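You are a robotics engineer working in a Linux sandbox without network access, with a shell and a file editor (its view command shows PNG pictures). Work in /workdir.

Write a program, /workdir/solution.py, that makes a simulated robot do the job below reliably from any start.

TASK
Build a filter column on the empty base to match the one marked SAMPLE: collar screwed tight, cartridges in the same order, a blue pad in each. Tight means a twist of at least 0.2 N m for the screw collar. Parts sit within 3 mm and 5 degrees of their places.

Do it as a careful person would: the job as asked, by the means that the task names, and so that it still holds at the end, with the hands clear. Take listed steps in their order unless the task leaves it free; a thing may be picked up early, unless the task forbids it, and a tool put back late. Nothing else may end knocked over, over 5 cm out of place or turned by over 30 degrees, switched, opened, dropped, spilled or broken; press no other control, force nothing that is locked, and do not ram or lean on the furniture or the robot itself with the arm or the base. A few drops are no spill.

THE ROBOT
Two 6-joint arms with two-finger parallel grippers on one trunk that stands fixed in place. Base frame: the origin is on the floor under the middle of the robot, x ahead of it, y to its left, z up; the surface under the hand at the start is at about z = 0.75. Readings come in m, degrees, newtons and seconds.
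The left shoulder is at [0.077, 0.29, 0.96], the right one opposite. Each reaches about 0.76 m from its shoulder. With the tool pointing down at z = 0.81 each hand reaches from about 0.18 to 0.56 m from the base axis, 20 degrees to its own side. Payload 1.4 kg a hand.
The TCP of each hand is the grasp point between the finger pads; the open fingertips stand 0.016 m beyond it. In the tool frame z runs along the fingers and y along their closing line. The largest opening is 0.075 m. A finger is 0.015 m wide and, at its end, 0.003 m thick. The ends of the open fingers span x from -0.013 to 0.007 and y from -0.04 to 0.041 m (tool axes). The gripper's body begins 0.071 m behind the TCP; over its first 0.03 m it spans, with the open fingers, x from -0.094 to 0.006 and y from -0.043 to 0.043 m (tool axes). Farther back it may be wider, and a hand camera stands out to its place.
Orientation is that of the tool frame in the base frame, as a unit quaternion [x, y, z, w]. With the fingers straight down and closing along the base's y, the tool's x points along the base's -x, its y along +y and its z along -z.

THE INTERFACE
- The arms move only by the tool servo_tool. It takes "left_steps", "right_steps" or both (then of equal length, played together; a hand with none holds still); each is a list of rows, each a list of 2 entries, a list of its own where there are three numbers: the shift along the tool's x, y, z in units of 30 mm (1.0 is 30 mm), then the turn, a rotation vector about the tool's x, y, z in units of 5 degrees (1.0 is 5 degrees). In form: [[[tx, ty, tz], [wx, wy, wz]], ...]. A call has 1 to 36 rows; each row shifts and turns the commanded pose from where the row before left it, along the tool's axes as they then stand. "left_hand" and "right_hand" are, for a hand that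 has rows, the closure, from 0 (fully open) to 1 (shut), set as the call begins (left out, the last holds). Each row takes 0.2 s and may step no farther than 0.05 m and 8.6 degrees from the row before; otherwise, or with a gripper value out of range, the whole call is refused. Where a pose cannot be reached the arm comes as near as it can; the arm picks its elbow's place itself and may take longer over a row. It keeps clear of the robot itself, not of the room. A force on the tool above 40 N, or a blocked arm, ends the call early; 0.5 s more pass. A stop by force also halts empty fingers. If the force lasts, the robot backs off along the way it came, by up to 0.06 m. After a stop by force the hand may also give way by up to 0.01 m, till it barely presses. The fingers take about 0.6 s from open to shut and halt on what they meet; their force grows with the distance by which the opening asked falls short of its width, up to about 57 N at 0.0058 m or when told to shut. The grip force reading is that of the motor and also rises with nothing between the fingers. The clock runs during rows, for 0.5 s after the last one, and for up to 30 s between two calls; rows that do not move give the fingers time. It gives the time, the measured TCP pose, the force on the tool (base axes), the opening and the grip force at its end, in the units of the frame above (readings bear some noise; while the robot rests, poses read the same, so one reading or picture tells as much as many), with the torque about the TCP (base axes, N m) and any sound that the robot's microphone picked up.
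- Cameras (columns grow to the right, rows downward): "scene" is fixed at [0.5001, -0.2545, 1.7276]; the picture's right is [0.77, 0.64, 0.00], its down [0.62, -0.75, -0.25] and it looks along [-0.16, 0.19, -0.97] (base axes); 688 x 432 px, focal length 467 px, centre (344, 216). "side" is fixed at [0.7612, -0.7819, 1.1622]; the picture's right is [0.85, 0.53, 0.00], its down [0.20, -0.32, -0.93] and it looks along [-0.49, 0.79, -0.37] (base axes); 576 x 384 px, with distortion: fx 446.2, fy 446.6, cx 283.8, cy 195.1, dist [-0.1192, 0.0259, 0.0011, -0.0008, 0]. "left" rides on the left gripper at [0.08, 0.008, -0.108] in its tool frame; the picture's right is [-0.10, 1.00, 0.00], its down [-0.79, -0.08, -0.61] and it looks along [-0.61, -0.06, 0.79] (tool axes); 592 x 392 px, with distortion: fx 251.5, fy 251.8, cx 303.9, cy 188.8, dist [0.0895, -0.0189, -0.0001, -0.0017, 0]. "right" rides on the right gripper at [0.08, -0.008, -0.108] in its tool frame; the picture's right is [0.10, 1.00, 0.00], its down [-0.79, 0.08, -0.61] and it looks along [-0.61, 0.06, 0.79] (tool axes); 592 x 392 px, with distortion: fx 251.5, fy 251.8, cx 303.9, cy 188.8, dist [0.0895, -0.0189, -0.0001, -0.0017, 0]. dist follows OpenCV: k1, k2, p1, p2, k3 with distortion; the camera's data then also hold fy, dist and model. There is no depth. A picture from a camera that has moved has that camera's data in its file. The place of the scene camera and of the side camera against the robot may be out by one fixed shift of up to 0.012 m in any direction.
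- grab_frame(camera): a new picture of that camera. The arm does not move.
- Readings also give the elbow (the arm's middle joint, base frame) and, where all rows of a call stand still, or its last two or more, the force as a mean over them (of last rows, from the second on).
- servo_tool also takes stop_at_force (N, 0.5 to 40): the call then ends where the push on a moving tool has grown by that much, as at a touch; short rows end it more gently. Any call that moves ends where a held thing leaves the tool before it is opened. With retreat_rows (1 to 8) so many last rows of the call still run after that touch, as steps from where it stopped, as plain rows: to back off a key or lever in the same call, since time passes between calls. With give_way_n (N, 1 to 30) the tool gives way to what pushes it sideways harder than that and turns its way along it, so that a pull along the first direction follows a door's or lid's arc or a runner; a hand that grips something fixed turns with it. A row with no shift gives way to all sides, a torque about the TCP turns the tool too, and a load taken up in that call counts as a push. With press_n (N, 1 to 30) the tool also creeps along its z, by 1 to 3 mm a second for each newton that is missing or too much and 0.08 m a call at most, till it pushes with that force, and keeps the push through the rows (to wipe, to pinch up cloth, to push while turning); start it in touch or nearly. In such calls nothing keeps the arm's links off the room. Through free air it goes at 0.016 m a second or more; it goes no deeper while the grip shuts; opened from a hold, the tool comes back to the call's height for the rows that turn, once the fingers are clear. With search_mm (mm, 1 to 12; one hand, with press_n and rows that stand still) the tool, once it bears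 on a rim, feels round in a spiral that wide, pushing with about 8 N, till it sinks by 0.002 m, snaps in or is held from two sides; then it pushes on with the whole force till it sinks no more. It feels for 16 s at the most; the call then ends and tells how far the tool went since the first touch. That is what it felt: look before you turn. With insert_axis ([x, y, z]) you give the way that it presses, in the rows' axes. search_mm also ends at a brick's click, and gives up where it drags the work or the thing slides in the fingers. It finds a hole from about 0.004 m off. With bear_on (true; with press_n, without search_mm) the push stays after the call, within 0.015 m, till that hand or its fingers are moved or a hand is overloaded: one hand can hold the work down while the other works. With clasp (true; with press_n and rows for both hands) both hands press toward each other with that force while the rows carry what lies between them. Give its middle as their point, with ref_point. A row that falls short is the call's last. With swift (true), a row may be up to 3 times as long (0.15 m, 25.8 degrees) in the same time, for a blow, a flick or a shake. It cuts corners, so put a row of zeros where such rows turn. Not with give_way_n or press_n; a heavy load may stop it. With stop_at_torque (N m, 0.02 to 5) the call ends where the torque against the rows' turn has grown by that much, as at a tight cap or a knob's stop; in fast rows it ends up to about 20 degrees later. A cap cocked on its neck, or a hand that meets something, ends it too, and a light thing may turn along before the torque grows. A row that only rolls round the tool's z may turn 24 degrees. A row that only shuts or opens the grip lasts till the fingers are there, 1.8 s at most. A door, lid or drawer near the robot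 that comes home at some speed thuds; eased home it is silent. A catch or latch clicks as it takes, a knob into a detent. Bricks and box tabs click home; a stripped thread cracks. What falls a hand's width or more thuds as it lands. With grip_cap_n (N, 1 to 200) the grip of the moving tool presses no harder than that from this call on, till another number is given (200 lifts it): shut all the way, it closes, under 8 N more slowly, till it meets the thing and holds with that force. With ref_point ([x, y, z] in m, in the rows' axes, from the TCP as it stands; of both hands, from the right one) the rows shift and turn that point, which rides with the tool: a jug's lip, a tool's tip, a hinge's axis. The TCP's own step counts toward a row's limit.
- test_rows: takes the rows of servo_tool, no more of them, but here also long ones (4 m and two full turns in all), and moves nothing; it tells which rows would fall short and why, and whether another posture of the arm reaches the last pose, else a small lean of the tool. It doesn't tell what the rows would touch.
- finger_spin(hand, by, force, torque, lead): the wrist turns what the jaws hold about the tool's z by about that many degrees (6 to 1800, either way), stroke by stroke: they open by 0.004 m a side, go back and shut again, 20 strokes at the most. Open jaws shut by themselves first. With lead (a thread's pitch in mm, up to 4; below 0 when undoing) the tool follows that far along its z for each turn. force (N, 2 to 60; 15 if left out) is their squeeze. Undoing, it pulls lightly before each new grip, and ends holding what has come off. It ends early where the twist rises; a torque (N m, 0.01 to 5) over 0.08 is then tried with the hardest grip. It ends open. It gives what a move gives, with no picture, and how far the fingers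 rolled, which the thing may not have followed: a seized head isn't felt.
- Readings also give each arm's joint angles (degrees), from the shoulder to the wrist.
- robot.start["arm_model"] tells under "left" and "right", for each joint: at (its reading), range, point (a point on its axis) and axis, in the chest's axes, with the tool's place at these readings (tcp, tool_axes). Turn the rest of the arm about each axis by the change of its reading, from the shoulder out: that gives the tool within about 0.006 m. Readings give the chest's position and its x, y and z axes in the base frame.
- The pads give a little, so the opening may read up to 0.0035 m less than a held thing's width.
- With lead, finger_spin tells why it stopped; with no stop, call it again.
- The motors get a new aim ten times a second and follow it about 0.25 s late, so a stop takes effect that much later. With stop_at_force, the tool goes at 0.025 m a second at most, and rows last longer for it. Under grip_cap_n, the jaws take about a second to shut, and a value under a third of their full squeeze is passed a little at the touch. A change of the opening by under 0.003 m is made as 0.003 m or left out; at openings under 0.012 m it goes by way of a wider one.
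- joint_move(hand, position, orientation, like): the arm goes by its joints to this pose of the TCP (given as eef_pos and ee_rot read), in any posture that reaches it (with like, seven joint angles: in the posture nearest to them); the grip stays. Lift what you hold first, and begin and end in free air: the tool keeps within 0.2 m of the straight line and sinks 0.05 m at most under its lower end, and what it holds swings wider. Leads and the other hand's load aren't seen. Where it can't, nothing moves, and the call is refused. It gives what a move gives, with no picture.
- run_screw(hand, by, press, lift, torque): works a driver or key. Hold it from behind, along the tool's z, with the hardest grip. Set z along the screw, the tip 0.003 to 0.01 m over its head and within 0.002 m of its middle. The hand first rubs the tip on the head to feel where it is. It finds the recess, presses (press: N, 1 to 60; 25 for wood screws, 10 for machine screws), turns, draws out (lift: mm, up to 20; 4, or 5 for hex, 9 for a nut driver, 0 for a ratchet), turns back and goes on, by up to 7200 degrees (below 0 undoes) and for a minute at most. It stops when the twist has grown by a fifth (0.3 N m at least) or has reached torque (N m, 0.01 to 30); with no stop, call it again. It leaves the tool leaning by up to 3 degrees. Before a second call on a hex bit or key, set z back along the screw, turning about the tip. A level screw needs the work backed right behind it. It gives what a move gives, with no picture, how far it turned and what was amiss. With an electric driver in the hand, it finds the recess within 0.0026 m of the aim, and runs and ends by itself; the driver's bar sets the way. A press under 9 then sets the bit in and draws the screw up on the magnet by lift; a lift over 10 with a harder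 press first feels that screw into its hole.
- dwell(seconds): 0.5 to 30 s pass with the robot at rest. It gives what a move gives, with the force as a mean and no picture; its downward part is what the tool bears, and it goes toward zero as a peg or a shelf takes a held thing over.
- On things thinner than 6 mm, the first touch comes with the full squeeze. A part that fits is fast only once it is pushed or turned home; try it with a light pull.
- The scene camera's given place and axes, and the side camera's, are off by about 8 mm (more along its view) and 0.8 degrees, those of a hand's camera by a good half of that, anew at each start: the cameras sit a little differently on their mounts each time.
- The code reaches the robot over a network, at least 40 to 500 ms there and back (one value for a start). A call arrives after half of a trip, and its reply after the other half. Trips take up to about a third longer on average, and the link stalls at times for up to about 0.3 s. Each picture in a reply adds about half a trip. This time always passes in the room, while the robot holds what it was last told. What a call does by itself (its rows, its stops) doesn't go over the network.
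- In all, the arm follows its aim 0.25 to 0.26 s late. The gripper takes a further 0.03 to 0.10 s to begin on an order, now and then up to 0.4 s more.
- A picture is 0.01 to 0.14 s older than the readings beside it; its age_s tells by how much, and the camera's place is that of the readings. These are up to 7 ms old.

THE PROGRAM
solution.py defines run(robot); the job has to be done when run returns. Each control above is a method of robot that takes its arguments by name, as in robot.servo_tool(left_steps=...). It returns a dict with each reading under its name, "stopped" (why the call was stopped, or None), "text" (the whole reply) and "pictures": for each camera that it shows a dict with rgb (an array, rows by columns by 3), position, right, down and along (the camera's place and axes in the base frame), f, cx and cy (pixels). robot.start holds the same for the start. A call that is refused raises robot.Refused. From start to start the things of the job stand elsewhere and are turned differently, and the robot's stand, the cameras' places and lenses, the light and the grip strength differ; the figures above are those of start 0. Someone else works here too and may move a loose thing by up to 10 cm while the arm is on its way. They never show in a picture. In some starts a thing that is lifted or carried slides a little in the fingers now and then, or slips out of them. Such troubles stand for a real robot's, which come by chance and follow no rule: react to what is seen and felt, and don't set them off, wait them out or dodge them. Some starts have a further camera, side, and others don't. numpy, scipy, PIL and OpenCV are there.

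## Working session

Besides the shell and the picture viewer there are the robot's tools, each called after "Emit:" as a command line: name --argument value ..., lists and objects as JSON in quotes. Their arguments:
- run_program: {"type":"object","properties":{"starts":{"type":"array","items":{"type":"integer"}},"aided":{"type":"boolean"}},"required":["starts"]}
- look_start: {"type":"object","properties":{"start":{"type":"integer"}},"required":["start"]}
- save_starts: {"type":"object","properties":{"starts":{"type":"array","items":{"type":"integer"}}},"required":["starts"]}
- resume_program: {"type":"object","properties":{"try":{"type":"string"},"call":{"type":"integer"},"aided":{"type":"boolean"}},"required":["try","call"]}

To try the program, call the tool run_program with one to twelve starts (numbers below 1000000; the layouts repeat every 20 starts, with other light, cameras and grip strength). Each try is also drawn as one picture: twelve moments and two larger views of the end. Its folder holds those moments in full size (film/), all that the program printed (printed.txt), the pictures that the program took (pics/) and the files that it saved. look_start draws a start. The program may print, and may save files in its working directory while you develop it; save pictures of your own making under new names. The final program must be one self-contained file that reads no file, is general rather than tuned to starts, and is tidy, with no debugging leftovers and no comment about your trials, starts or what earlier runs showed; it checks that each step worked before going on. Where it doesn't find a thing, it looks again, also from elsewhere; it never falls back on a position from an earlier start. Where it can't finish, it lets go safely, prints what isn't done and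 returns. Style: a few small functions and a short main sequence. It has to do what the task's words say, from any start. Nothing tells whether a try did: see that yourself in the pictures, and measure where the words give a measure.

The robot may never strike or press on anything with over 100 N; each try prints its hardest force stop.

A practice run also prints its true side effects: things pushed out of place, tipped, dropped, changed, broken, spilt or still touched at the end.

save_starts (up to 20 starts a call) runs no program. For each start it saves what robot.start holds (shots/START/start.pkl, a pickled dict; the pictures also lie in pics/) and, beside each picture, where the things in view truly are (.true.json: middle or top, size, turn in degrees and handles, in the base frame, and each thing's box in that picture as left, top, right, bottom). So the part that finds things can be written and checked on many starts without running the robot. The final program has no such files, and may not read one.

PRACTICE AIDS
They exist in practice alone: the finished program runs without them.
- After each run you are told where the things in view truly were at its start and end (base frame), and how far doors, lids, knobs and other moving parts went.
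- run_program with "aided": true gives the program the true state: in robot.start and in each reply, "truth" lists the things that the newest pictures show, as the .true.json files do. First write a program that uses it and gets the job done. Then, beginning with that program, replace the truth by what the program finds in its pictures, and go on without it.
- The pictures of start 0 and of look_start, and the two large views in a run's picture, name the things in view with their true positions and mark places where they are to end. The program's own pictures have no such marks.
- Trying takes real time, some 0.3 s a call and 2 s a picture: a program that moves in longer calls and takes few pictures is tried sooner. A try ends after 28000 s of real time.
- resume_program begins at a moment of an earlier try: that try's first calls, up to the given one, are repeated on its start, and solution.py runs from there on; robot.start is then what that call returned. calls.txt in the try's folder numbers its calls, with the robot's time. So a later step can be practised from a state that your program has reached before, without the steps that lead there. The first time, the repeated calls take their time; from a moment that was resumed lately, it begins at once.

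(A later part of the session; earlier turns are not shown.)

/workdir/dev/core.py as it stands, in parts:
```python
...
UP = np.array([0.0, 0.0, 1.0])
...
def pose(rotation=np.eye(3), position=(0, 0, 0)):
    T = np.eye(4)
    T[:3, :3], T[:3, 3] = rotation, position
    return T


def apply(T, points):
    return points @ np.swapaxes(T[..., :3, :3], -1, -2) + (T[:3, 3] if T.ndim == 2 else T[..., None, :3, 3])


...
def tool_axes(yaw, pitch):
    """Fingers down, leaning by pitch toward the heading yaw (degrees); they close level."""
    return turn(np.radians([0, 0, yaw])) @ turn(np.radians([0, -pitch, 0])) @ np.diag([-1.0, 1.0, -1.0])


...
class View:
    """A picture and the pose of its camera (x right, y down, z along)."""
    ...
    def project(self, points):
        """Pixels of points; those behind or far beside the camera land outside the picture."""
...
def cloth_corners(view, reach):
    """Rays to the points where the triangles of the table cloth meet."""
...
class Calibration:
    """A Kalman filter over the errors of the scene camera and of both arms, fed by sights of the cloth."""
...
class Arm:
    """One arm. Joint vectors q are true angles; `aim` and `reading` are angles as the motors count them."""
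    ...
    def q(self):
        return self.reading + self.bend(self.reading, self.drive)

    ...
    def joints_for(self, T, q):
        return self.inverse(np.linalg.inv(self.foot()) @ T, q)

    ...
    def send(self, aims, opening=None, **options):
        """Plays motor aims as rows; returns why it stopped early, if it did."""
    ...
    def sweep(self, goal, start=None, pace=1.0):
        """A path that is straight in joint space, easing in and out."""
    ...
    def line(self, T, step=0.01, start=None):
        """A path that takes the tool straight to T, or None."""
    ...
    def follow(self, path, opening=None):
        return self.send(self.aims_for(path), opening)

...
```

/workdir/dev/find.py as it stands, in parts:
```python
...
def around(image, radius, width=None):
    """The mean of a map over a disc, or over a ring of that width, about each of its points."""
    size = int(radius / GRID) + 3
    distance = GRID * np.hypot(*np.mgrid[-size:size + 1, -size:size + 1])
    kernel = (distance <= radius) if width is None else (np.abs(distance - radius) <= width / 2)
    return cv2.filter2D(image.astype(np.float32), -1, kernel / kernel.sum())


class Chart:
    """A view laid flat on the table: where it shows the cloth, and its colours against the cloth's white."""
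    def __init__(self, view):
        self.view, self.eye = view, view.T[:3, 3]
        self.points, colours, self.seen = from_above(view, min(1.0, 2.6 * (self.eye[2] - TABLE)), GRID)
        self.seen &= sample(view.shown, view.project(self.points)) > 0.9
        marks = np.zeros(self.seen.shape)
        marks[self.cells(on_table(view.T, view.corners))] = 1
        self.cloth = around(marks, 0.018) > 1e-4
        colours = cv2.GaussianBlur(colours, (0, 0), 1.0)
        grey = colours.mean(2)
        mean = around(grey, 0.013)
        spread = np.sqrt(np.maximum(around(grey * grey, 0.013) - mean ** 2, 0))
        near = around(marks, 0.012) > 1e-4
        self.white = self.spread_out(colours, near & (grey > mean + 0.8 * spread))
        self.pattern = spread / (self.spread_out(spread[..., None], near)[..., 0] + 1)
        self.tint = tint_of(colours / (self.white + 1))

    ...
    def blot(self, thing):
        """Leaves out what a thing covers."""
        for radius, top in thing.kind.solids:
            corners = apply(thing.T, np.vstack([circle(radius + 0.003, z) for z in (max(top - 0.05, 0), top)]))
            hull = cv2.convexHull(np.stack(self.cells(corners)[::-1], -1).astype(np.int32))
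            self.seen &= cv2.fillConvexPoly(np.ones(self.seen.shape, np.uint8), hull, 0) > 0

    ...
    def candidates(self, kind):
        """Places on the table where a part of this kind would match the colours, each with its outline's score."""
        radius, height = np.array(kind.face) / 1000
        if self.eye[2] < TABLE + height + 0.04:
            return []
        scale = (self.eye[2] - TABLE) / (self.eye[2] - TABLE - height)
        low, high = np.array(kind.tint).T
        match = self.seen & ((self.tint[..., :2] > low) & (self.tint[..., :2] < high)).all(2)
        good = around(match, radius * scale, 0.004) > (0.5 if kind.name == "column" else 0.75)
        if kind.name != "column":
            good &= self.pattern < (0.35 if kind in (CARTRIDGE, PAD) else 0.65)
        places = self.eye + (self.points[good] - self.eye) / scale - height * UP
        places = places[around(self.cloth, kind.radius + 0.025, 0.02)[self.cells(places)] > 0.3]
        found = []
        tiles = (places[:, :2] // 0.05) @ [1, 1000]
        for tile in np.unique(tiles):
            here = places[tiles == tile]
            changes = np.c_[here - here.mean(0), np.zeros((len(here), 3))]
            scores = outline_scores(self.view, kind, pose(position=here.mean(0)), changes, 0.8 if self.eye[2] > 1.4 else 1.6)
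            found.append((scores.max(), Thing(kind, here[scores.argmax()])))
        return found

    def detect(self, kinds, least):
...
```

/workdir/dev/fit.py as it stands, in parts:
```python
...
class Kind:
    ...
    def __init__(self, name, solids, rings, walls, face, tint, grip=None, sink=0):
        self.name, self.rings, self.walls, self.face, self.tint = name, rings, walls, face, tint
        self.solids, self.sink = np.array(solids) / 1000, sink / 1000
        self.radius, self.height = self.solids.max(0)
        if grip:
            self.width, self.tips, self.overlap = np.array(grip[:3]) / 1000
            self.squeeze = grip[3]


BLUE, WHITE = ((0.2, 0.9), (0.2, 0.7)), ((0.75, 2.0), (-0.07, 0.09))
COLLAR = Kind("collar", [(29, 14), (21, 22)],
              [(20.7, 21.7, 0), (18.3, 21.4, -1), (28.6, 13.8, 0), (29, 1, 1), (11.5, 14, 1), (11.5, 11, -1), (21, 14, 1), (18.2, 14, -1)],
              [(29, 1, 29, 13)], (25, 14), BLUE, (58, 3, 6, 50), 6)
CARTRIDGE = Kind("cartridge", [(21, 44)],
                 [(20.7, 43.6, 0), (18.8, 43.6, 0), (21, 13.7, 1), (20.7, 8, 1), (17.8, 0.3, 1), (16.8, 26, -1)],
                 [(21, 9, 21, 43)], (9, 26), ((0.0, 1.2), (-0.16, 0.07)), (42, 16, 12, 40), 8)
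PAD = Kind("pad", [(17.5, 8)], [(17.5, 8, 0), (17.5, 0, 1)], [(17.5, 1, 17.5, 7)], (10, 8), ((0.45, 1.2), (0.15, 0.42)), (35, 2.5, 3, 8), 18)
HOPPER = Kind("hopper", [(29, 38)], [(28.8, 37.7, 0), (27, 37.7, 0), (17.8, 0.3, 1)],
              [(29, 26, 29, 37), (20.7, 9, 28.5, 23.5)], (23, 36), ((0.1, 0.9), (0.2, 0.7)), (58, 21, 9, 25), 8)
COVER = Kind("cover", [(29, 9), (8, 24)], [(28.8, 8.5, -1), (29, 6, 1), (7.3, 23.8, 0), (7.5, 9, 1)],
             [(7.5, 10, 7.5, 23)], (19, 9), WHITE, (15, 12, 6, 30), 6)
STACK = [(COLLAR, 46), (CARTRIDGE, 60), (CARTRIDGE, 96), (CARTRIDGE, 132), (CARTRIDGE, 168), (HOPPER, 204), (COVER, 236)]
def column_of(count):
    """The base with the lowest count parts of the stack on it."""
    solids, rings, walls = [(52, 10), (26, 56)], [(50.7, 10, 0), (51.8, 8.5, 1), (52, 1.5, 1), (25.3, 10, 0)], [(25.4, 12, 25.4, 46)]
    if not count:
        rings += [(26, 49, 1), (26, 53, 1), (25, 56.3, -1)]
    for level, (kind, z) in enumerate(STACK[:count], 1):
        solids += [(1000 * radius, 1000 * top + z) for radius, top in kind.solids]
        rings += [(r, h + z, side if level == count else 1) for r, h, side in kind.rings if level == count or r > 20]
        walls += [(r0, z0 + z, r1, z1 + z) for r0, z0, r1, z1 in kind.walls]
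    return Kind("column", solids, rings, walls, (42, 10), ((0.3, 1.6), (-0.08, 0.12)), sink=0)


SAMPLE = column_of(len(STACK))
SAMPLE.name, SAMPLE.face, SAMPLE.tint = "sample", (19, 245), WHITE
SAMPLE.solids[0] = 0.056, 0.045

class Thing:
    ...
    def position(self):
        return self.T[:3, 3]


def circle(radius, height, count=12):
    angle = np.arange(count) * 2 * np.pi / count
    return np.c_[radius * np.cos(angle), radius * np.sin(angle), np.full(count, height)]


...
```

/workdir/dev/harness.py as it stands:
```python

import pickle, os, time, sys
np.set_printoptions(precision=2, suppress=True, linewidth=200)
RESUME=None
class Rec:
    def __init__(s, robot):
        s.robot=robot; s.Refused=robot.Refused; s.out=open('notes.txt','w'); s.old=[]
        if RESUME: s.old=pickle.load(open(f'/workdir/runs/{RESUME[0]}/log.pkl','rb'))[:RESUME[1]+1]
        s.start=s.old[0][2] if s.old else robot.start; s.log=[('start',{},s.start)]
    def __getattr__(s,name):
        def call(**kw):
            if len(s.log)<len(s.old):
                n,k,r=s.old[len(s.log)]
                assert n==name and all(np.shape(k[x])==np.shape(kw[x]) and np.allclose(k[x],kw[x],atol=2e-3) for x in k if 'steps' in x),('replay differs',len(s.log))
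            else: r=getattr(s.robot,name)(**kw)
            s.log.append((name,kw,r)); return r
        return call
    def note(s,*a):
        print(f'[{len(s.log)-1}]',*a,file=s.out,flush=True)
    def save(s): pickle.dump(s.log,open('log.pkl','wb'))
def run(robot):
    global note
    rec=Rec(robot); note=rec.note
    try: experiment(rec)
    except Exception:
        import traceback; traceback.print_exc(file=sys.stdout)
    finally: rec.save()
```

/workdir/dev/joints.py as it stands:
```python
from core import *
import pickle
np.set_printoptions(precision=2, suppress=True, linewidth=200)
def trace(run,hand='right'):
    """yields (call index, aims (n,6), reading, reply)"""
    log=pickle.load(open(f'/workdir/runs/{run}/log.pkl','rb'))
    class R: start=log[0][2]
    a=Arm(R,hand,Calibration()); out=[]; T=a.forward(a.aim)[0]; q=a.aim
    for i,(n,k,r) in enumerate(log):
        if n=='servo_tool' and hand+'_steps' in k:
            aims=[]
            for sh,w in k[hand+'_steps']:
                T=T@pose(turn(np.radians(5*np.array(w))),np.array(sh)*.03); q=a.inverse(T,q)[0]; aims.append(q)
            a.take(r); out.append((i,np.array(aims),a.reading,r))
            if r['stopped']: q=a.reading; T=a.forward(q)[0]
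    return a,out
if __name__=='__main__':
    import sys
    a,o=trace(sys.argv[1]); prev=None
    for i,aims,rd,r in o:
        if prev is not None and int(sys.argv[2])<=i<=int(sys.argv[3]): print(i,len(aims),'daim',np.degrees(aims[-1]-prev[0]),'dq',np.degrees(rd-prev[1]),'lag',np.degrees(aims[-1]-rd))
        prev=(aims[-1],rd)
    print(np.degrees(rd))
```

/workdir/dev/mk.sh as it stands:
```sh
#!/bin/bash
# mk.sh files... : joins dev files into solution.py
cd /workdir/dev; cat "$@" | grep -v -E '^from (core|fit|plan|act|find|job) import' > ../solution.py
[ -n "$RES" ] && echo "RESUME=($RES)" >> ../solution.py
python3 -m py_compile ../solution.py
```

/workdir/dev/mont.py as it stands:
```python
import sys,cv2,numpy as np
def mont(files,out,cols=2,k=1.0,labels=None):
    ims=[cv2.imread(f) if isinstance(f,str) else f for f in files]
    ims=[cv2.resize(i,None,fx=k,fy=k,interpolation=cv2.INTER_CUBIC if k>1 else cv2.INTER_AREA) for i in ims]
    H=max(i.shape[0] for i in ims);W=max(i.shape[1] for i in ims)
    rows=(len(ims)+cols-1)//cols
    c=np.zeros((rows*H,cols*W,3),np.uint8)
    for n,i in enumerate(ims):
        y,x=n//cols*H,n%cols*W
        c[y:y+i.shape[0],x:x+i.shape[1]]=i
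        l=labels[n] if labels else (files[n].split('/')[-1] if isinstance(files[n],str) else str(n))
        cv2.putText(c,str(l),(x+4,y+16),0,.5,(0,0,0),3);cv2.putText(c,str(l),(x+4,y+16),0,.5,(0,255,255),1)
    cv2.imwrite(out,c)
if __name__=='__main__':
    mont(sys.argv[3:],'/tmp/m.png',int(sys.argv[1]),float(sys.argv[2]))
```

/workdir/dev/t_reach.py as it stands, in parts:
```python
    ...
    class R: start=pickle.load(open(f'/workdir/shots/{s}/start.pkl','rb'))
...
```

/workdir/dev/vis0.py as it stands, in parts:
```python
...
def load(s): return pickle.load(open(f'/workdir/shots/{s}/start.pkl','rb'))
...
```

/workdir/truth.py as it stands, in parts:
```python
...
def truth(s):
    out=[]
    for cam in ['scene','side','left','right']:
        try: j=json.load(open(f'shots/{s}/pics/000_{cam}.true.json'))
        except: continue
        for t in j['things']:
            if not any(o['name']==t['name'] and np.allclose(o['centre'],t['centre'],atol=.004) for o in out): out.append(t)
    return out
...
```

```bash
cd /workdir/dev; python3 - <<'E'
s=open('find.py').read()
s=s.replace('''        mean = around(grey, 0.013)
        spread = np.sqrt(np.maximum(around(grey * grey, 0.013) - mean ** 2, 0))
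''','''        mean = around(grey, 0.009)
        spread = np.sqrt(np.maximum(around(grey * grey, 0.009) - mean ** 2, 0))
''')
s=s.replace('''        good = around(match, radius * scale, 0.004) > (0.5 if kind.name == "column" else 0.75)
        if kind.name != "column":
            good &= self.pattern < (0.35 if kind in (CARTRIDGE, PAD) else 0.65)
        places = self.eye + (self.points[good] - self.eye) / scale - height * UP
''','''        match &= self.pattern < kind.pattern
        good = around(match, radius * scale, 0.004) > (0.45 if kind.name == "column" else 0.75)
        good &= around(match, (kind.solids[-1 if kind is SAMPLE else 0, 0] + 0.012) * scale, 0.004) < 0.3
        places = self.eye + (self.points[good] - self.eye) / scale - height * UP
        places = places[places[:, 0] < 0.78]
''')
open('find.py','w').write(s)
s=open('fit.py').read()
s=s.replace("self.name, self.rings, self.walls, self.face, self.tint = name, rings, walls, face, tint","self.name, self.rings, self.walls, self.face, self.tint = name, rings, walls, face, tint\n        self.pattern = 9 if tint[1][0] > 0 else 0.4")
s=s.replace("(9, 26), ((0.0, 1.2)","(5, 26), ((0.0, 1.2)").replace("(42, 10), ((0.3","(39, 10), ((0.3").replace("(19, 9), WHITE","(17, 9), WHITE").replace("(19, 245)","(17, 245)")
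s=s.replace("SAMPLE.solids[0] = 0.056, 0.045","SAMPLE.solids[0], SAMPLE.solids[-1] = (0.056, 0.045), (0.029, 0.26)")
open('fit.py','w').write(s)
E
cat > t_find.py <<'E'
from find import *
import pickle,sys,os,time
from mont import mont
np.set_printoptions(precision=2, suppress=True, linewidth=200)
os.chdir('/workdir'); sys.path.append('/workdir'); from truth import truth
def kind_of(t):
    n=t['name']; k=n.split()[-1]
    return 'sample' if 'sample' in n else 'column' if k=='base' else k if k in('collar','cartridge','pad','hopper','cover') else None
def found_in(v,least=.6):
    ch=Chart(v); out=[]
    for kinds in ([SAMPLE],[column_of(0)],[COLLAR,CARTRIDGE,PAD,HOPPER,COVER]):
        f=ch.detect(kinds,least)
        if len(kinds)==1 and f: ch.blot(f[0]); f=f[:1]
        out+=f
    return out,ch
def same(a,b): return a==b or {a,b}=={'collar','hopper'}
if __name__=='__main__':
  S={}; t0=time.time()
  for s in range(40):
    v=View(pickle.load(open(f'shots/{s}/start.pkl','rb'))['pictures']['scene']); v.corners=cloth_corners(v,1.0)
    F,ch=found_in(v); T=[t for t in truth(s%20) if kind_of(t)]; msg=''; used=[]
    for t in T:
        m=[f for f in F if np.linalg.norm(f.position[:2]-t['centre'][:2])<.05 and same(f.kind.name,kind_of(t))]
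        if m: used.append(m[0]); S.setdefault(kind_of(t),[]).append(m[0].score)
        else: msg+=f" -{t['name'].split()[0][:4]}{t['centre'][0]:.2f},{t['centre'][1]:.2f}"
    for f in F:
        if f not in used: msg+=f' +{f.kind.name[:4]}{f.position[0]:.2f},{f.position[1]:.2f}:{f.score:.1f}'
    if msg: print(s,msg[:130])
  for k in S: print(k,np.percentile(S[k],[0,5,50]))
  print((time.time()-t0)/40)
E
python3 t_find.py
```

```text
0  +cart0.68,-0.26:0.8
1  -dust0.36,-0.08 +cart0.66,-0.21:0.7
2  -stra0.46,0.25 -dust0.35,-0.18
3  +cart0.63,-0.37:0.7 +cart0.73,-0.31:0.6
6  +cart0.72,-0.22:0.6
9  +cart0.72,0.04:0.6 +cart0.71,-0.01:0.6
10  +cart0.62,-0.26:0.8 +cart0.36,0.44:0.7
11  -quar0.41,-0.35 +cart0.47,0.34:0.7 +cart0.40,0.34:0.6
12  +cart0.71,-0.20:0.7 +cart0.61,-0.26:0.7
13  -gran0.51,-0.45
14  -samp0.54,0.30 +cart0.53,0.37:0.9 +cove0.54,0.46:0.8
15  +cart0.76,-0.37:0.7 +cart0.68,-0.36:0.6
17  +cart0.68,-0.26:0.6
18  -stra0.65,-0.14
20  -scre0.32,-0.12 +cart0.75,-0.26:0.8 +cart0.66,-0.26:0.8 +cart0.58,-0.26:0.7
22  -carb0.41,-0.32 -stra0.46,0.25 -stra0.34,0.11 -stra0.35,0.18 -dust0.35,-0.18
23  +cart0.67,-0.30:0.7
25  -stra0.37,0.13
27  -gran0.41,-0.44 -scre0.40,-0.14
28  +cart0.74,-0.75:0.7
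29  -carb0.38,-0.31
31  -dust0.40,-0.27 +cart0.75,-0.76:0.7
33  +cart0.65,-0.37:0.7
35  +cart0.68,-0.51:0.6
36  +cart0.70,-0.35:0.7
38  -scre0.38,-0.24 +pad0.39,-0.22:0.9
column [0.78 0.96 1.25]
cartridge [0.63 0.75 1.07]
pad [0.92 1.62 1.99]
hopper [1.07 1.37 1.67]
cover [0.95 1.22 1.58]
collar [1.23 1.33 1.5 ]
sample [1.18 1.23 1.51]
0.8952331244945526
```

```bash
cd /workdir/dev; cat > t_crop.py <<'E'
from t_find import *
C=[(11,.41,-.35),(13,.51,-.45),(14,.54,.30),(18,.65,-.14),(20,.32,-.12),(22,.41,-.32),(25,.37,.13),(27,.41,-.44),(27,.40,-.14),(29,.38,-.31),(31,.40,-.27),(38,.38,-.24)]
ims=[]
for s,x,y in C:
    v=View(pickle.load(open(f'shots/{s}/start.pkl','rb'))['pictures']['scene']); c=v.project(np.array([[x,y,.77]]))[0]
    ims.append(cv2.getRectSubPix(v.rgb,(90,90),tuple(map(float,c)))[...,::-1])
mont(ims,'/tmp/m.png',6,2.5,[c[0] for c in C])
E
python3 t_crop.py
```

```text
(no output)
```

View /tmp/m.png

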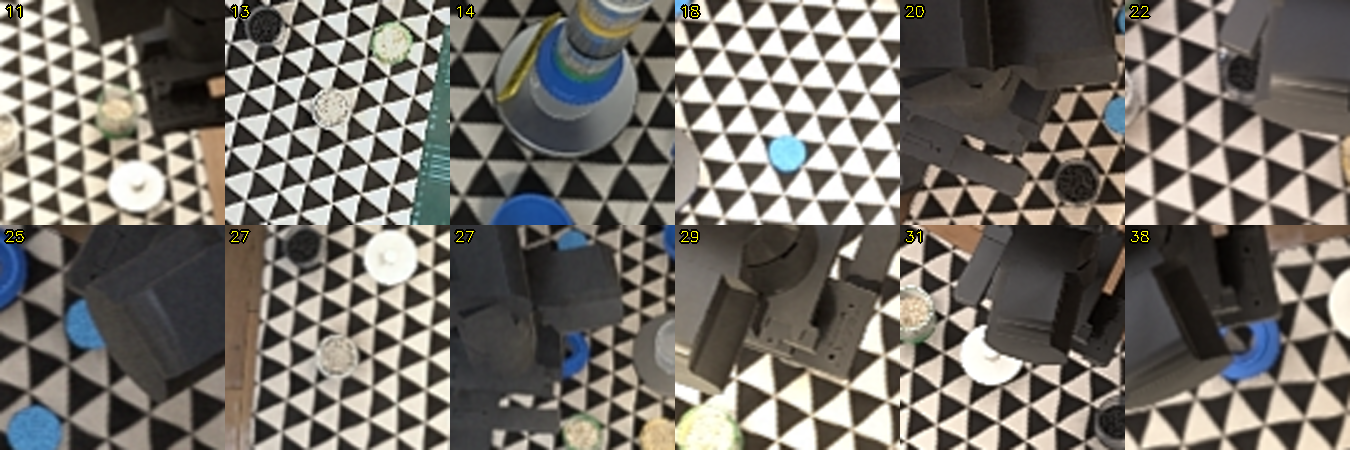

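```bash
cd /workdir/runs; grep -E "turn|collar" 011_start0/notes.txt | tail -22 | cut -c1-150; grep -E "down|push|placed|held|top" 011_start0/notes.txt | tail -48 | cut -c1-130; python3 - <<'E'
import pickle
log=pickle.load(open('011_start0/log.pkl','rb'))
print(log[200][2]['text'][:900]); print([k for k in log[200][2]])
m=log[0][2]['arm_model']
for h in m: print(h,m[h]['range'],m[h]['axis'])
E
```

```text
[90]  turn 40 [-1.94 -0.41  0.28] [8.3 2.6 3.4] [ 0.03 -0.1   0.15] [-1.56  0.91  2.02] None
[91]  turn 20 [-2.25  0.48  0.2 ] [11.7  3.3  2.7] [-0.07  0.17  0.08] [1.01 1.08 1.84] None
[92]  turn 0 [-1.34  0.71 -0.15] [-9.4 -5.1  4.1] [ 0.03 -0.15  0.1 ] [1.27 1.23 2.08] None
[93]  turn -20 [-0.77  0.6  -0.45] [-7.7 -5.4  3.8] [-0.16  0.13  0.14] [1.82 1.16 2.41] None
[94]  turn -40 [0.08 1.51 0.08] [-8.8 -6.9  3.3] [-0.19  0.21  0.15] [1.91 0.86 2.61] None
[98] collar [ 1.07  1.59 48.21] 1.6893344896095108 base [ 0.24 -1.23  0.  ] 0.7000474417245552
[104]  turn 40 [-2.43 -0.86 -0.6 ] [8.1 2.7 4.9] [-0.03 -0.04  0.13] [-1.54  0.84  1.41] None
[105]  turn 20 [-2.43 -0.77 -0.72] [9.7 3.8 3.8] [-0.1   0.07  0.14] [0.65 1.42 2.09] None
[106]  turn 0 [-1.87  0.61 -0.89] [-9.1 -5.2  4. ] [-0.09 -0.07  0.14] [1.42 1.38 2.19] None
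[107]  turn -20 [-1.1   1.26 -1.27] [-9.3 -5.3  4.9] [-0.09  0.05  0.13] [1.81 1.57 2.5 ] None
[108]  turn -40 [-0.15  2.97 -1.01] [-10.   -6.5   2.7] [-0.13  0.22  0.11] [1.93 1.26 2.62] None
[112] collar [ 1.43  2.8  47.2 ] 1.676894396747074 base [1.57 3.1  0.  ] 0.9026907690069769
[119]  turn 40 [-3.39 -2.52 -4.46] [ 4.3 -0.7 17.2] [ 0.16 -0.22  0.12] [-1.6   1.03  1.98] None
[120]  turn 20 [-3.92 -2.14 -4.64] [ 3.9 -0.6 16.4] [ 0.19 -0.09  0.12] [-0.03  0.78  1.69] None
[121]  turn 0 [-3.   -1.61 -5.3 ] [-4.7 -3.2 19.6] [ 0.15 -0.25  0.11] [-0.49  1.2   2.03] None
[122]  turn -20 [-2.35 -0.56 -5.85] [-4.6 -3.1 19. ] [ 0.24 -0.21  0.04] [-0.25  1.22  2.12] None
[123]  turn -40 [-1.19  1.45 -5.8 ] [-6.  -3.7 19.2] [ 0.21 -0.22  0.07] [-0.54  0.8   1.92] None
[127] collar [ 0.02 -0.57 46.49] 1.6179910134278797 base [ 0.01 -0.31  0.  ] 0.8522185874358651
[134]  turn 40 [-1.66 -1.87 -5.82] [ 4.2  1.2 16.2] [ 0.22 -0.28  0.12] [-1.75  1.08  1.98] None
[135]  turn 20 [-1.07 -1.5  -5.95] [-3.2 -3.1 13.6] [ 0.29 -0.29  0.36] [0.51 1.81 2.96] None
[136]  turn 0 [ -0.2   -1.66 -10.38] [-3.7 -5.  16.1] [ 0.26 -0.24  0.57] [0.49 1.06 4.58] None
[142] placed collar [-0.91  0.28  0.58] 2.272487598181406
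[158] top [-0.27 -0.28  0.  ] 2.1715056564975006
[164] held cartridge [16.77  0.95 29.91] 1.40 tilt [0.9  0.57]
[164] top [-0.17 -0.47  0.  ] 1.9173550698596011
[165]  down [-1.1   0.56 12.18] 1.3 [ 0.07  0.92  0.63 -1.54  0.33  0.32]
[166]  down [-1.88  0.09  8.78] 0.8 [ 0.07  0.87  0.64 -1.92  0.61  0.31]
[167]  down [3.53 0.36 9.58] 2.9 [ 0.06  1.16  0.58 -1.26  0.29  0.26]
[168]  down [1.25 0.3  5.72] 1.0 [ 0.03  1.01  0.46  1.   -0.45  0.26]
[169]  down [0.78 0.74 5.11] 2.4 [-0.01  1.25  0.46 -0.63 -0.45  0.23]
[170]  down [0.44 1.17 1.75] 2.1 [-0.    1.13  0.51 -0.67 -0.26  0.28]
[171]  down [0.14 1.57 1.52] 3.0 [-0.05  1.31  0.72 -1.08 -0.37  0.26]
[172]  down [0.22 1.18 0.23] 4.3 [-0.03  1.55  0.54 -1.01 -0.36  0.28]
[173]  down [0.11 1.74 0.13] 4.5 [-0.06  1.82  0.58 -1.2  -0.38  0.25]
[174]  down [0.46 1.63 0.04] 5.4 [-0.05  2.05  0.69 -1.43 -0.37  0.27]
[175]  push 3 [ 0.56  1.78 -0.04] [-6.3 -3.5  3.7] None []
[176]  push 6 [ 0.36  0.51 -0.76] [-4.6 -1.9  6.3] None []
[177]  push 9 [-0.55  1.46 -1.2 ] [-6.5 -3.3  9.8] None []
[178]  push 12 [-0.55  0.   -1.75] [-6.3 -1.4 13.7] None []
[179]  push 0 [ 1.29  1.34 -0.14] [-7.2 -3.1 -0.9] None []
[180] pushed cartridge [17.84  0.96 28.75] 1.47 tilt [0.88 0.94]
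[184] placed cartridge [-0.33 -0.21  0.97] 1.776333051136344
[202] held pad [ 6.74  5.58 17.2 ] 1.26 tilt [-0.52 -0.55]
[204] held pad [ 6.2   5.31 18.84] 1.04 tilt [1.73 0.04]
[204] top [0.35 0.18 0.  ] 1.8314220985499403
[210] held pad [ 4.89  1.47 20.27] 1.12 tilt [2.57 1.49]
[210] top [0.39 0.31 0.  ] 1.6286057455979677
[211]  down [-1.45 -1.27  5.34] 3.4 [-0.28  1.34  0.18  0.92 -1.12 -0.3 ]
[212]  down [-2.07  0.16  1.74] 0.7 [-0.23  1.16  0.42 -1.09 -0.81 -0.32]
[213]  down [-1.61  1.4  -0.13] 2.3 [-0.3   1.29  0.24 -0.74 -0.35 -0.27]
[217] placed pad [ 1.09  0.71 -1.49] 1.6149372208485258
[237] held cartridge [17.25  1.35 28.71] 1.49 tilt [-1.09 -0.78]
[239] held cartridge [17.74  1.1  29.85] 1.61 tilt [2.59 0.51]
[239] top [ 0.58 -0.21  0.  ] 1.6929715032001726
[243] held cartridge [17.65  1.1  30.08] 1.66 tilt [1.18 0.93]
[243] top [ 0.39 -0.24  0.  ] 1.6491593902026085
[244]  down [ 0.47  0.54 16.51] 2.5 [-0.24  1.48  0.12  0.96 -0.63 -0.28]
[245]  down [-0.41  1.   13.12] 0.3 [-0.21  1.23  0.46 -0.91 -0.79 -0.35]
[246]  down [-0.19  1.42 12.94] 2.1 [-0.2   1.5   0.5  -1.17 -0.89 -0.24]
[247]  down [ 0.6   3.51 11.27] 2.6 [-0.25  1.68  0.27 -0.75 -0.79 -0.35]
[248]  down [0.87 3.04 8.53] 4.2 [-0.19  1.62  0.26  0.79  0.56 -0.26]
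[249]  down [0.85 3.3  8.44] 2.5 [-0.21  1.82  0.34  0.96  0.75 -0.3 ]
[250]  down [0.9  3.23 8.14] 2.9 [-0.2   2.    0.5  -0.7   0.42 -0.4 ]
[251]  push 3 [0.62 3.45 8.26] [-4.5 -2.2  3.2] None []
[252]  push 6 [0.32 3.04 7.78] [-4.1 -3.1  5.8] None []
[253]  push 9 [-0.11  2.22  7.25] [-0.7  0.6  9.3] None []
[254]  push 12 [-0.3   3.06  6.63] [-3.7 -1.6 12.2] None []
[255]  push 0 [1.97 5.09 8.12] [-4.6 -2.  -1.3] None []
[256] pushed cartridge [17.74  1.04 30.46] 1.71 tilt [ 1.18 -0.08]
[260] placed cartridge [ 1.39 -1.56  2.97] 0.8075710964696147
taken
['stopped', 'text', 'taken', 'pictures']
left [[-148.0, 173.0], [-88.0, 118.0], [0.0, 0.0], [2.0, 175.0], [-88.0, 88.0], [2.0, 178.0], [-118.0, 118.0]] [[0.0, 0.0, -1.0], [0.4918, 0.8707, 0.0], [0.0, 0.0, 0.0], [0.4918, 0.8707, 0.0], [0.4918, 0.8707, 0.0], [0.8707, -0.4918, 0.0051], [0.0006, 0.0114, 0.9999]]
right [[-148.0, 173.0], [-88.0, 118.0], [0.0, 0.0], [2.0, 175.0], [-88.0, 88.0], [2.0, 178.0], [-118.0, 118.0]] [[0.0, 0.0, 1.0], [-0.6559, 0.7548, 0.0], [0.0, 0.0, 0.0], [-0.6559, 0.7548, 0.0], [-0.6559, 0.7548, 0.0], [-0.7548, -0.6559, -0.004], [-0.0031, 0.0096, -0.9999]]
```

```bash
cd /workdir/runs; grep -E "centred|down|d.5" 012_start0/notes.txt | cut -c1-170; cd ../dev; python3 joints.py 011_start0 165 174 | cut -c1-170
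```

```text
[27] d.5 2/3 first [-0.38  0.29  0.56] rms [2.19 0.71 2.99] lag [0.38 1.41 0.36 1.14 0.6  0.72] sd [0.07 0.42 0.46 0.18 0.08 0.13]
[36] centred [-0.01  0.21 -0.03  0.35  0.03  0.12]
[37] down [-0.05  0.01  0.05 -0.06 -0.02 -0.02] 1.6379199891092087
[38] down [-0.07  0.57 -0.03  0.06 -0.09  0.04] 1.5659926871997938
[39] down [-0.01  0.53  0.01  0.03  0.   -0.04] 1.5353084751321
[40] down [-0.05  0.54 -0.09  0.07 -0.06 -0.05] 1.496680796043994
[41] down [ 0.13  0.71 -0.05  0.02  0.07  0.1 ] 1.2873982663567223
[66] d.5 2/3 first [ 0.01 -1.44  1.15] rms [0.83 0.51 1.65] lag [0.41 1.71 0.42 1.17 0.65 0.69] sd [0.08 0.25 0.36 0.22 0.12 0.09]
[75] centred [0.03 0.04 0.38 0.07 0.11 0.23]
[76] down [-0.01  0.07  0.7  -0.14  0.   -0.04] 2.294539815861772
[77] down [ 0.    1.05 -0.14  0.09  0.03  0.03] 1.7407368981470817
[78] down [-0.07  0.36 -0.05  0.07 -0.03  0.05] 1.8832094225416849
[79] down [-0.08  0.28  0.07 -0.04 -0.12 -0.12] 2.106218692922554
[80] down [ 0.08  0.82 -0.09  0.08  0.07  0.06] 1.7906555146868344
[105] d.5 2/3 first [ 4.42 -0.34  3.56] rms [0.92 0.43 1.74] lag [0.36 0.83 0.45 1.19 0.66 0.73] sd [0.1  0.28 0.12 0.07 0.17 0.14]
[114] centred [-0.27  0.04  0.01  0.07 -0.09 -0.01]
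[115] down [-0.04  0.34 -0.05  0.02 -0.   -0.07] 0.8240139423732078
[116] down [ 0.19  0.43  0.02 -0.04  0.09  0.08] 0.894090418295059
[117] down [ 0.04  0.34 -0.01  0.04 -0.01  0.02] 1.0508702931023457
[118] down [-0.16  0.66  0.    0.03 -0.1  -0.01] 0.887861249401523
[119] down [ 0.21  0.4  -0.    0.04  0.07 -0.02] 0.9874675837259187
165 2 daim [-0.    2.58 -0.01 -0.85  1.09 -0.  ] dq [ 0.05  0.29 -0.09 -0.45  0.2   0.  ] lag [ 0.11  0.99  0.47 -1.46  0.34  0.27]
166 2 daim [-0.    0.33 -0.   -0.36  0.33 -0.  ] dq [-0.01  0.41 -0.04  0.    0.02  0.  ] lag [ 0.12  0.91  0.5  -1.82  0.66  0.27]
167 2 daim [-0.    0.36 -0.   -0.57  0.27 -0.  ] dq [ 0.    0.04  0.1  -1.22  0.59  0.02] lag [ 0.12  1.23  0.4  -1.17  0.33  0.25]
168 2 daim [-0.    0.18 -0.    2.49 -0.98  0.  ] dq [ 0.04  0.41 -0.08  0.39 -0.23  0.  ] lag [ 0.08  0.99  0.48  0.93 -0.42  0.24]
169 2 daim [-0.    0.31 -0.   -1.7   0.01 -0.  ] dq [ 0.02  0.07  0.   -0.08 -0.    0.01] lag [ 0.06  1.23  0.48 -0.69 -0.41  0.23]
170 2 daim [-0.    0.31 -0.   -0.18  0.01 -0.  ] dq [ 0.05  0.4  -0.03 -0.14 -0.06 -0.01] lag [ 0.01  1.13  0.51 -0.73 -0.34  0.24]
171 2 daim [-0.    0.31 -0.   -0.18  0.   -0.  ] dq [0.02 0.02 0.   0.03 0.04 0.  ] lag [-0.01  1.41  0.5  -0.95 -0.38  0.24]
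172 2 daim [-0.    0.31 -0.   -0.18  0.   -0.  ] dq [-0.01  0.13  0.06 -0.17  0.   -0.01] lag [ 0.    1.59  0.44 -0.97 -0.38  0.25]
173 2 daim [-0.    0.31 -0.   -0.19  0.   -0.  ] dq [ 0.02  0.04 -0.03 -0.01 -0.    0.01] lag [-0.02  1.85  0.48 -1.14 -0.38  0.24]
174 2 daim [-0.    0.31 -0.   -0.19  0.   -0.  ] dq [-0.01  0.02 -0.02 -0.02  0.   -0.  ] lag [-0.01  2.13  0.49 -1.31 -0.38  0.24]
[23.74 48.26 47.5  58.33 89.31 -0.29]
```

```bash
cd /workdir/dev; cat > e11.py <<'E'
PARK=np.radians([-50,-10,125,45,90,0])
def guess(a,T):
    w=apply(T,np.array([[-.044,0,-.22]]))[...,0,:]-a.points[0]; h=np.arctan2(w[...,1],w[...,0]); q=np.zeros(h.shape+(6,))+np.radians([0,-10,80,50,90,0]); q[...,0]=h*np.sign(a.axes[0,2]); return q
def experiment(robot):
    cal=Calibration(); R=Arm(robot,'right',cal); L=Arm(robot,'left',cal)
    L.follow(L.sweep(np.r_[L.q[0],PARK[1:]])); L.follow(L.sweep(PARK))
    rng=np.random.default_rng(0); out=[]
    for yaw,pitch,p in ((25,30,[.54,-.1,.9]),(10,42,[.6,-.15,1.0])):
        T=pose(tool_axes(yaw,pitch),p); q=R.joints_for(T,guess(R,T))[0]; R.follow(R.sweep(q)); R.send([R.reading]*2)
        for k in range(130):
            q0=R.reading; s=np.where(np.abs(q-q0)>np.radians(.7),np.sign(q-q0),rng.choice([-1,1],6))
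            A=np.radians([1.1,3.2,2.4,2.8,1.8,1.8])*rng.uniform(.25,1,6)*s
            if k%2: A[1]=0
            R.send([q0+A,q0]); out.append((pitch,np.degrees(A),np.degrees(R.reading-q0)))
    pickle.dump(out,open('pulses.pkl','wb'))
E
./mk.sh core.py harness.py e11.py
```

```text
(no output)
```

Emit:
run_program --starts '[0,3]'

```text
start 0: the program ran to its end; ended at 277 s after 266 calls; force stops 0; side effects: none; picture: runs/014_start0/film.png
truly, at the start (base frame, m): column base middle [0.541, -0.086, 0.778], turned 68.0 degrees; quartz cartridge middle [0.351, -0.353, 0.772], turned 175.0 degrees; strainer pad middle [0.42, -0.079, 0.754], turned -40.0 degrees; carbon cartridge middle [0.406, -0.158, 0.772], turned -71.0 degrees; strainer pad middle [0.397, 0.012, 0.754], turned -170.0 degrees; porcelain cartridge middle [0.5, -0.211, 0.772], turned 151.0 degrees; strainer pad middle [0.362, 0.249, 0.754], turned -1.0 degrees; granite cartridge middle [0.38, -0.257, 0.772], turned 110.0 degrees; strainer pad middle [0.391, 0.125, 0.754], turned 50.0 degrees; filling hopper middle [0.316, 0.109, 0.769], turned -104.0 degrees; dust cover middle [0.437, -0.379, 0.762], turned 11.0 degrees; screw collar middle [0.322, -0.116, 0.761], turned -96.0 degrees; sample column middle [0.482, 0.254, 0.88], turned -116.0 degrees
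truly, at the end (base frame, m): column base middle [0.541, -0.086, 0.778], turned 68.0 degrees; quartz cartridge middle [0.351, -0.353, 0.772], turned 175.0 degrees; strainer pad middle [0.42, -0.079, 0.754], turned -40.0 degrees; carbon cartridge middle [0.406, -0.158, 0.772], turned -71.0 degrees; strainer pad middle [0.397, 0.012, 0.754], turned -170.0 degrees; porcelain cartridge middle [0.5, -0.211, 0.772], turned 151.0 degrees; strainer pad middle [0.362, 0.249, 0.754], turned -1.0 degrees; granite cartridge middle [0.38, -0.257, 0.772], turned 110.0 degrees; strainer pad middle [0.391, 0.125, 0.754], turned 50.0 degrees; filling hopper middle [0.316, 0.109, 0.769], turned -104.0 degrees; dust cover middle [0.437, -0.379, 0.762], turned 11.0 degrees; screw collar middle [0.322, -0.116, 0.761], turned -96.0 degrees; small bag middle [0.7, -0.217, 0.753], turned -94.0 degrees; one-pin jumper connector middle [0.741, -0.148, 0.751], turned 103.0 degrees; three-pin jumper connector middle [0.762, -0.137, 0.751], turned 91.0 degrees; two-pin jumper connector middle [0.78, -0.147, 0.751], turned 82.0 degrees
truly, parts that move: lamp button slides from 0 (shut) to 3 (open) mm: -0 at the start, -0 to -0 on the way, -0 at the end; lamp head turns from 0 (shut) to 45 (open) degrees: -0 at the start, -0 to -0 on the way, -0 at the end

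start 3: the program ran to its end; ended at 334 s after 266 calls; force stops 0; side effects: none; picture: runs/014_start3/film.png
truly, at the start (base frame, m): column base middle [0.559, -0.144, 0.778], turned 146.0 degrees; quartz cartridge middle [0.492, -0.408, 0.772], turned 118.0 degrees; strainer pad middle [0.357, 0.081, 0.754], turned 167.0 degrees; carbon cartridge middle [0.497, -0.273, 0.772], turned -48.0 degrees; strainer pad middle [0.351, -0.046, 0.754], turned -105.0 degrees; porcelain cartridge middle [0.374, -0.289, 0.772], turned -84.0 degrees; strainer pad middle [0.417, 0.212, 0.754], turned 157.0 degrees; granite cartridge middle [0.576, -0.267, 0.772], turned 38.0 degrees; strainer pad middle [0.358, 0.231, 0.754], turned 91.0 degrees; filling hopper middle [0.539, -0.005, 0.769], turned -116.0 degrees; dust cover middle [0.391, -0.179, 0.762], turned -28.0 degrees; screw collar middle [0.442, 0.02, 0.761], turned 114.0 degrees; sample column middle [0.514, 0.162, 0.88], turned -87.0 degrees; porcelain sand sachet middle [0.675, -0.39, 0.758]
truly, at the end (base frame, m): column base middle [0.559, -0.144, 0.778], turned 146.0 degrees; quartz cartridge middle [0.492, -0.408, 0.772], turned 118.0 degrees; strainer pad middle [0.357, 0.081, 0.754], turned 167.0 degrees; carbon cartridge middle [0.497, -0.273, 0.772], turned -48.0 degrees; strainer pad middle [0.351, -0.046, 0.754], turned -105.0 degrees; porcelain cartridge middle [0.374, -0.289, 0.772], turned -84.0 degrees; strainer pad middle [0.417, 0.212, 0.754], turned 157.0 degrees; granite cartridge middle [0.576, -0.267, 0.772], turned 38.0 degrees; strainer pad middle [0.358, 0.231, 0.754], turned 91.0 degrees; filling hopper middle [0.539, -0.005, 0.769], turned -116.0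 degrees; dust cover middle [0.391, -0.179, 0.762], turned -28.0 degrees; screw collar middle [0.442, 0.02, 0.761], turned 114.0 degrees; small bag middle [0.75, -0.267, 0.753], turned -94.0 degrees; one-pin jumper connector middle [0.791, -0.198, 0.751], turned 103.0 degrees; three-pin jumper connector middle [0.812, -0.187, 0.751], turned 91.0 degrees; two-pin jumper connector middle [0.83, -0.197, 0.751], turned 82.0 degrees
truly, parts that move: lamp button slides from 0 (shut) to 3 (open) mm: -0 at the start, -0 to -0 on the way, -0 at the end
```

```bash
cd /workdir/dev; cat > t_pulse.py <<'E'
import pickle,numpy as np,cv2,sys
from mont import mont
ims=[]
for run in sys.argv[1:]:
  D=pickle.load(open(f'../runs/{run}/pulses.pkl','rb'))
  for j in range(6):
    im=np.full((300,300,3),255,np.uint8); S=[1.2,3.3,2.5,3,2,2][j]; Y=[.6,1.6,1.6,1.6,1.2,1.2][j]
    for g in np.arange(-3,3.1,.5): x=int(150+g/S*150); cv2.line(im,(x,0),(x,300),(220,220,220) if g%1 else (150,150,150))
    for g in np.arange(-2,2.1,.2): y=int(150-g/Y*150); cv2.line(im,(0,y),(300,y),(220,220,220) if abs(g-round(g))>.01 else (150,150,150))
    for p,A,m in D: cv2.circle(im,(int(150+A[j]/S*150),int(150-m[j]/Y*150)),2,(0,0,255) if p==30 else (255,0,0),-1)
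    ims.append(im)
mont(ims,'/tmp/m.png',6,1,[f'j{j%6}' for j in range(len(ims))])
E
python3 t_pulse.py 014_start0 014_start3
```

```text
(no output)
```

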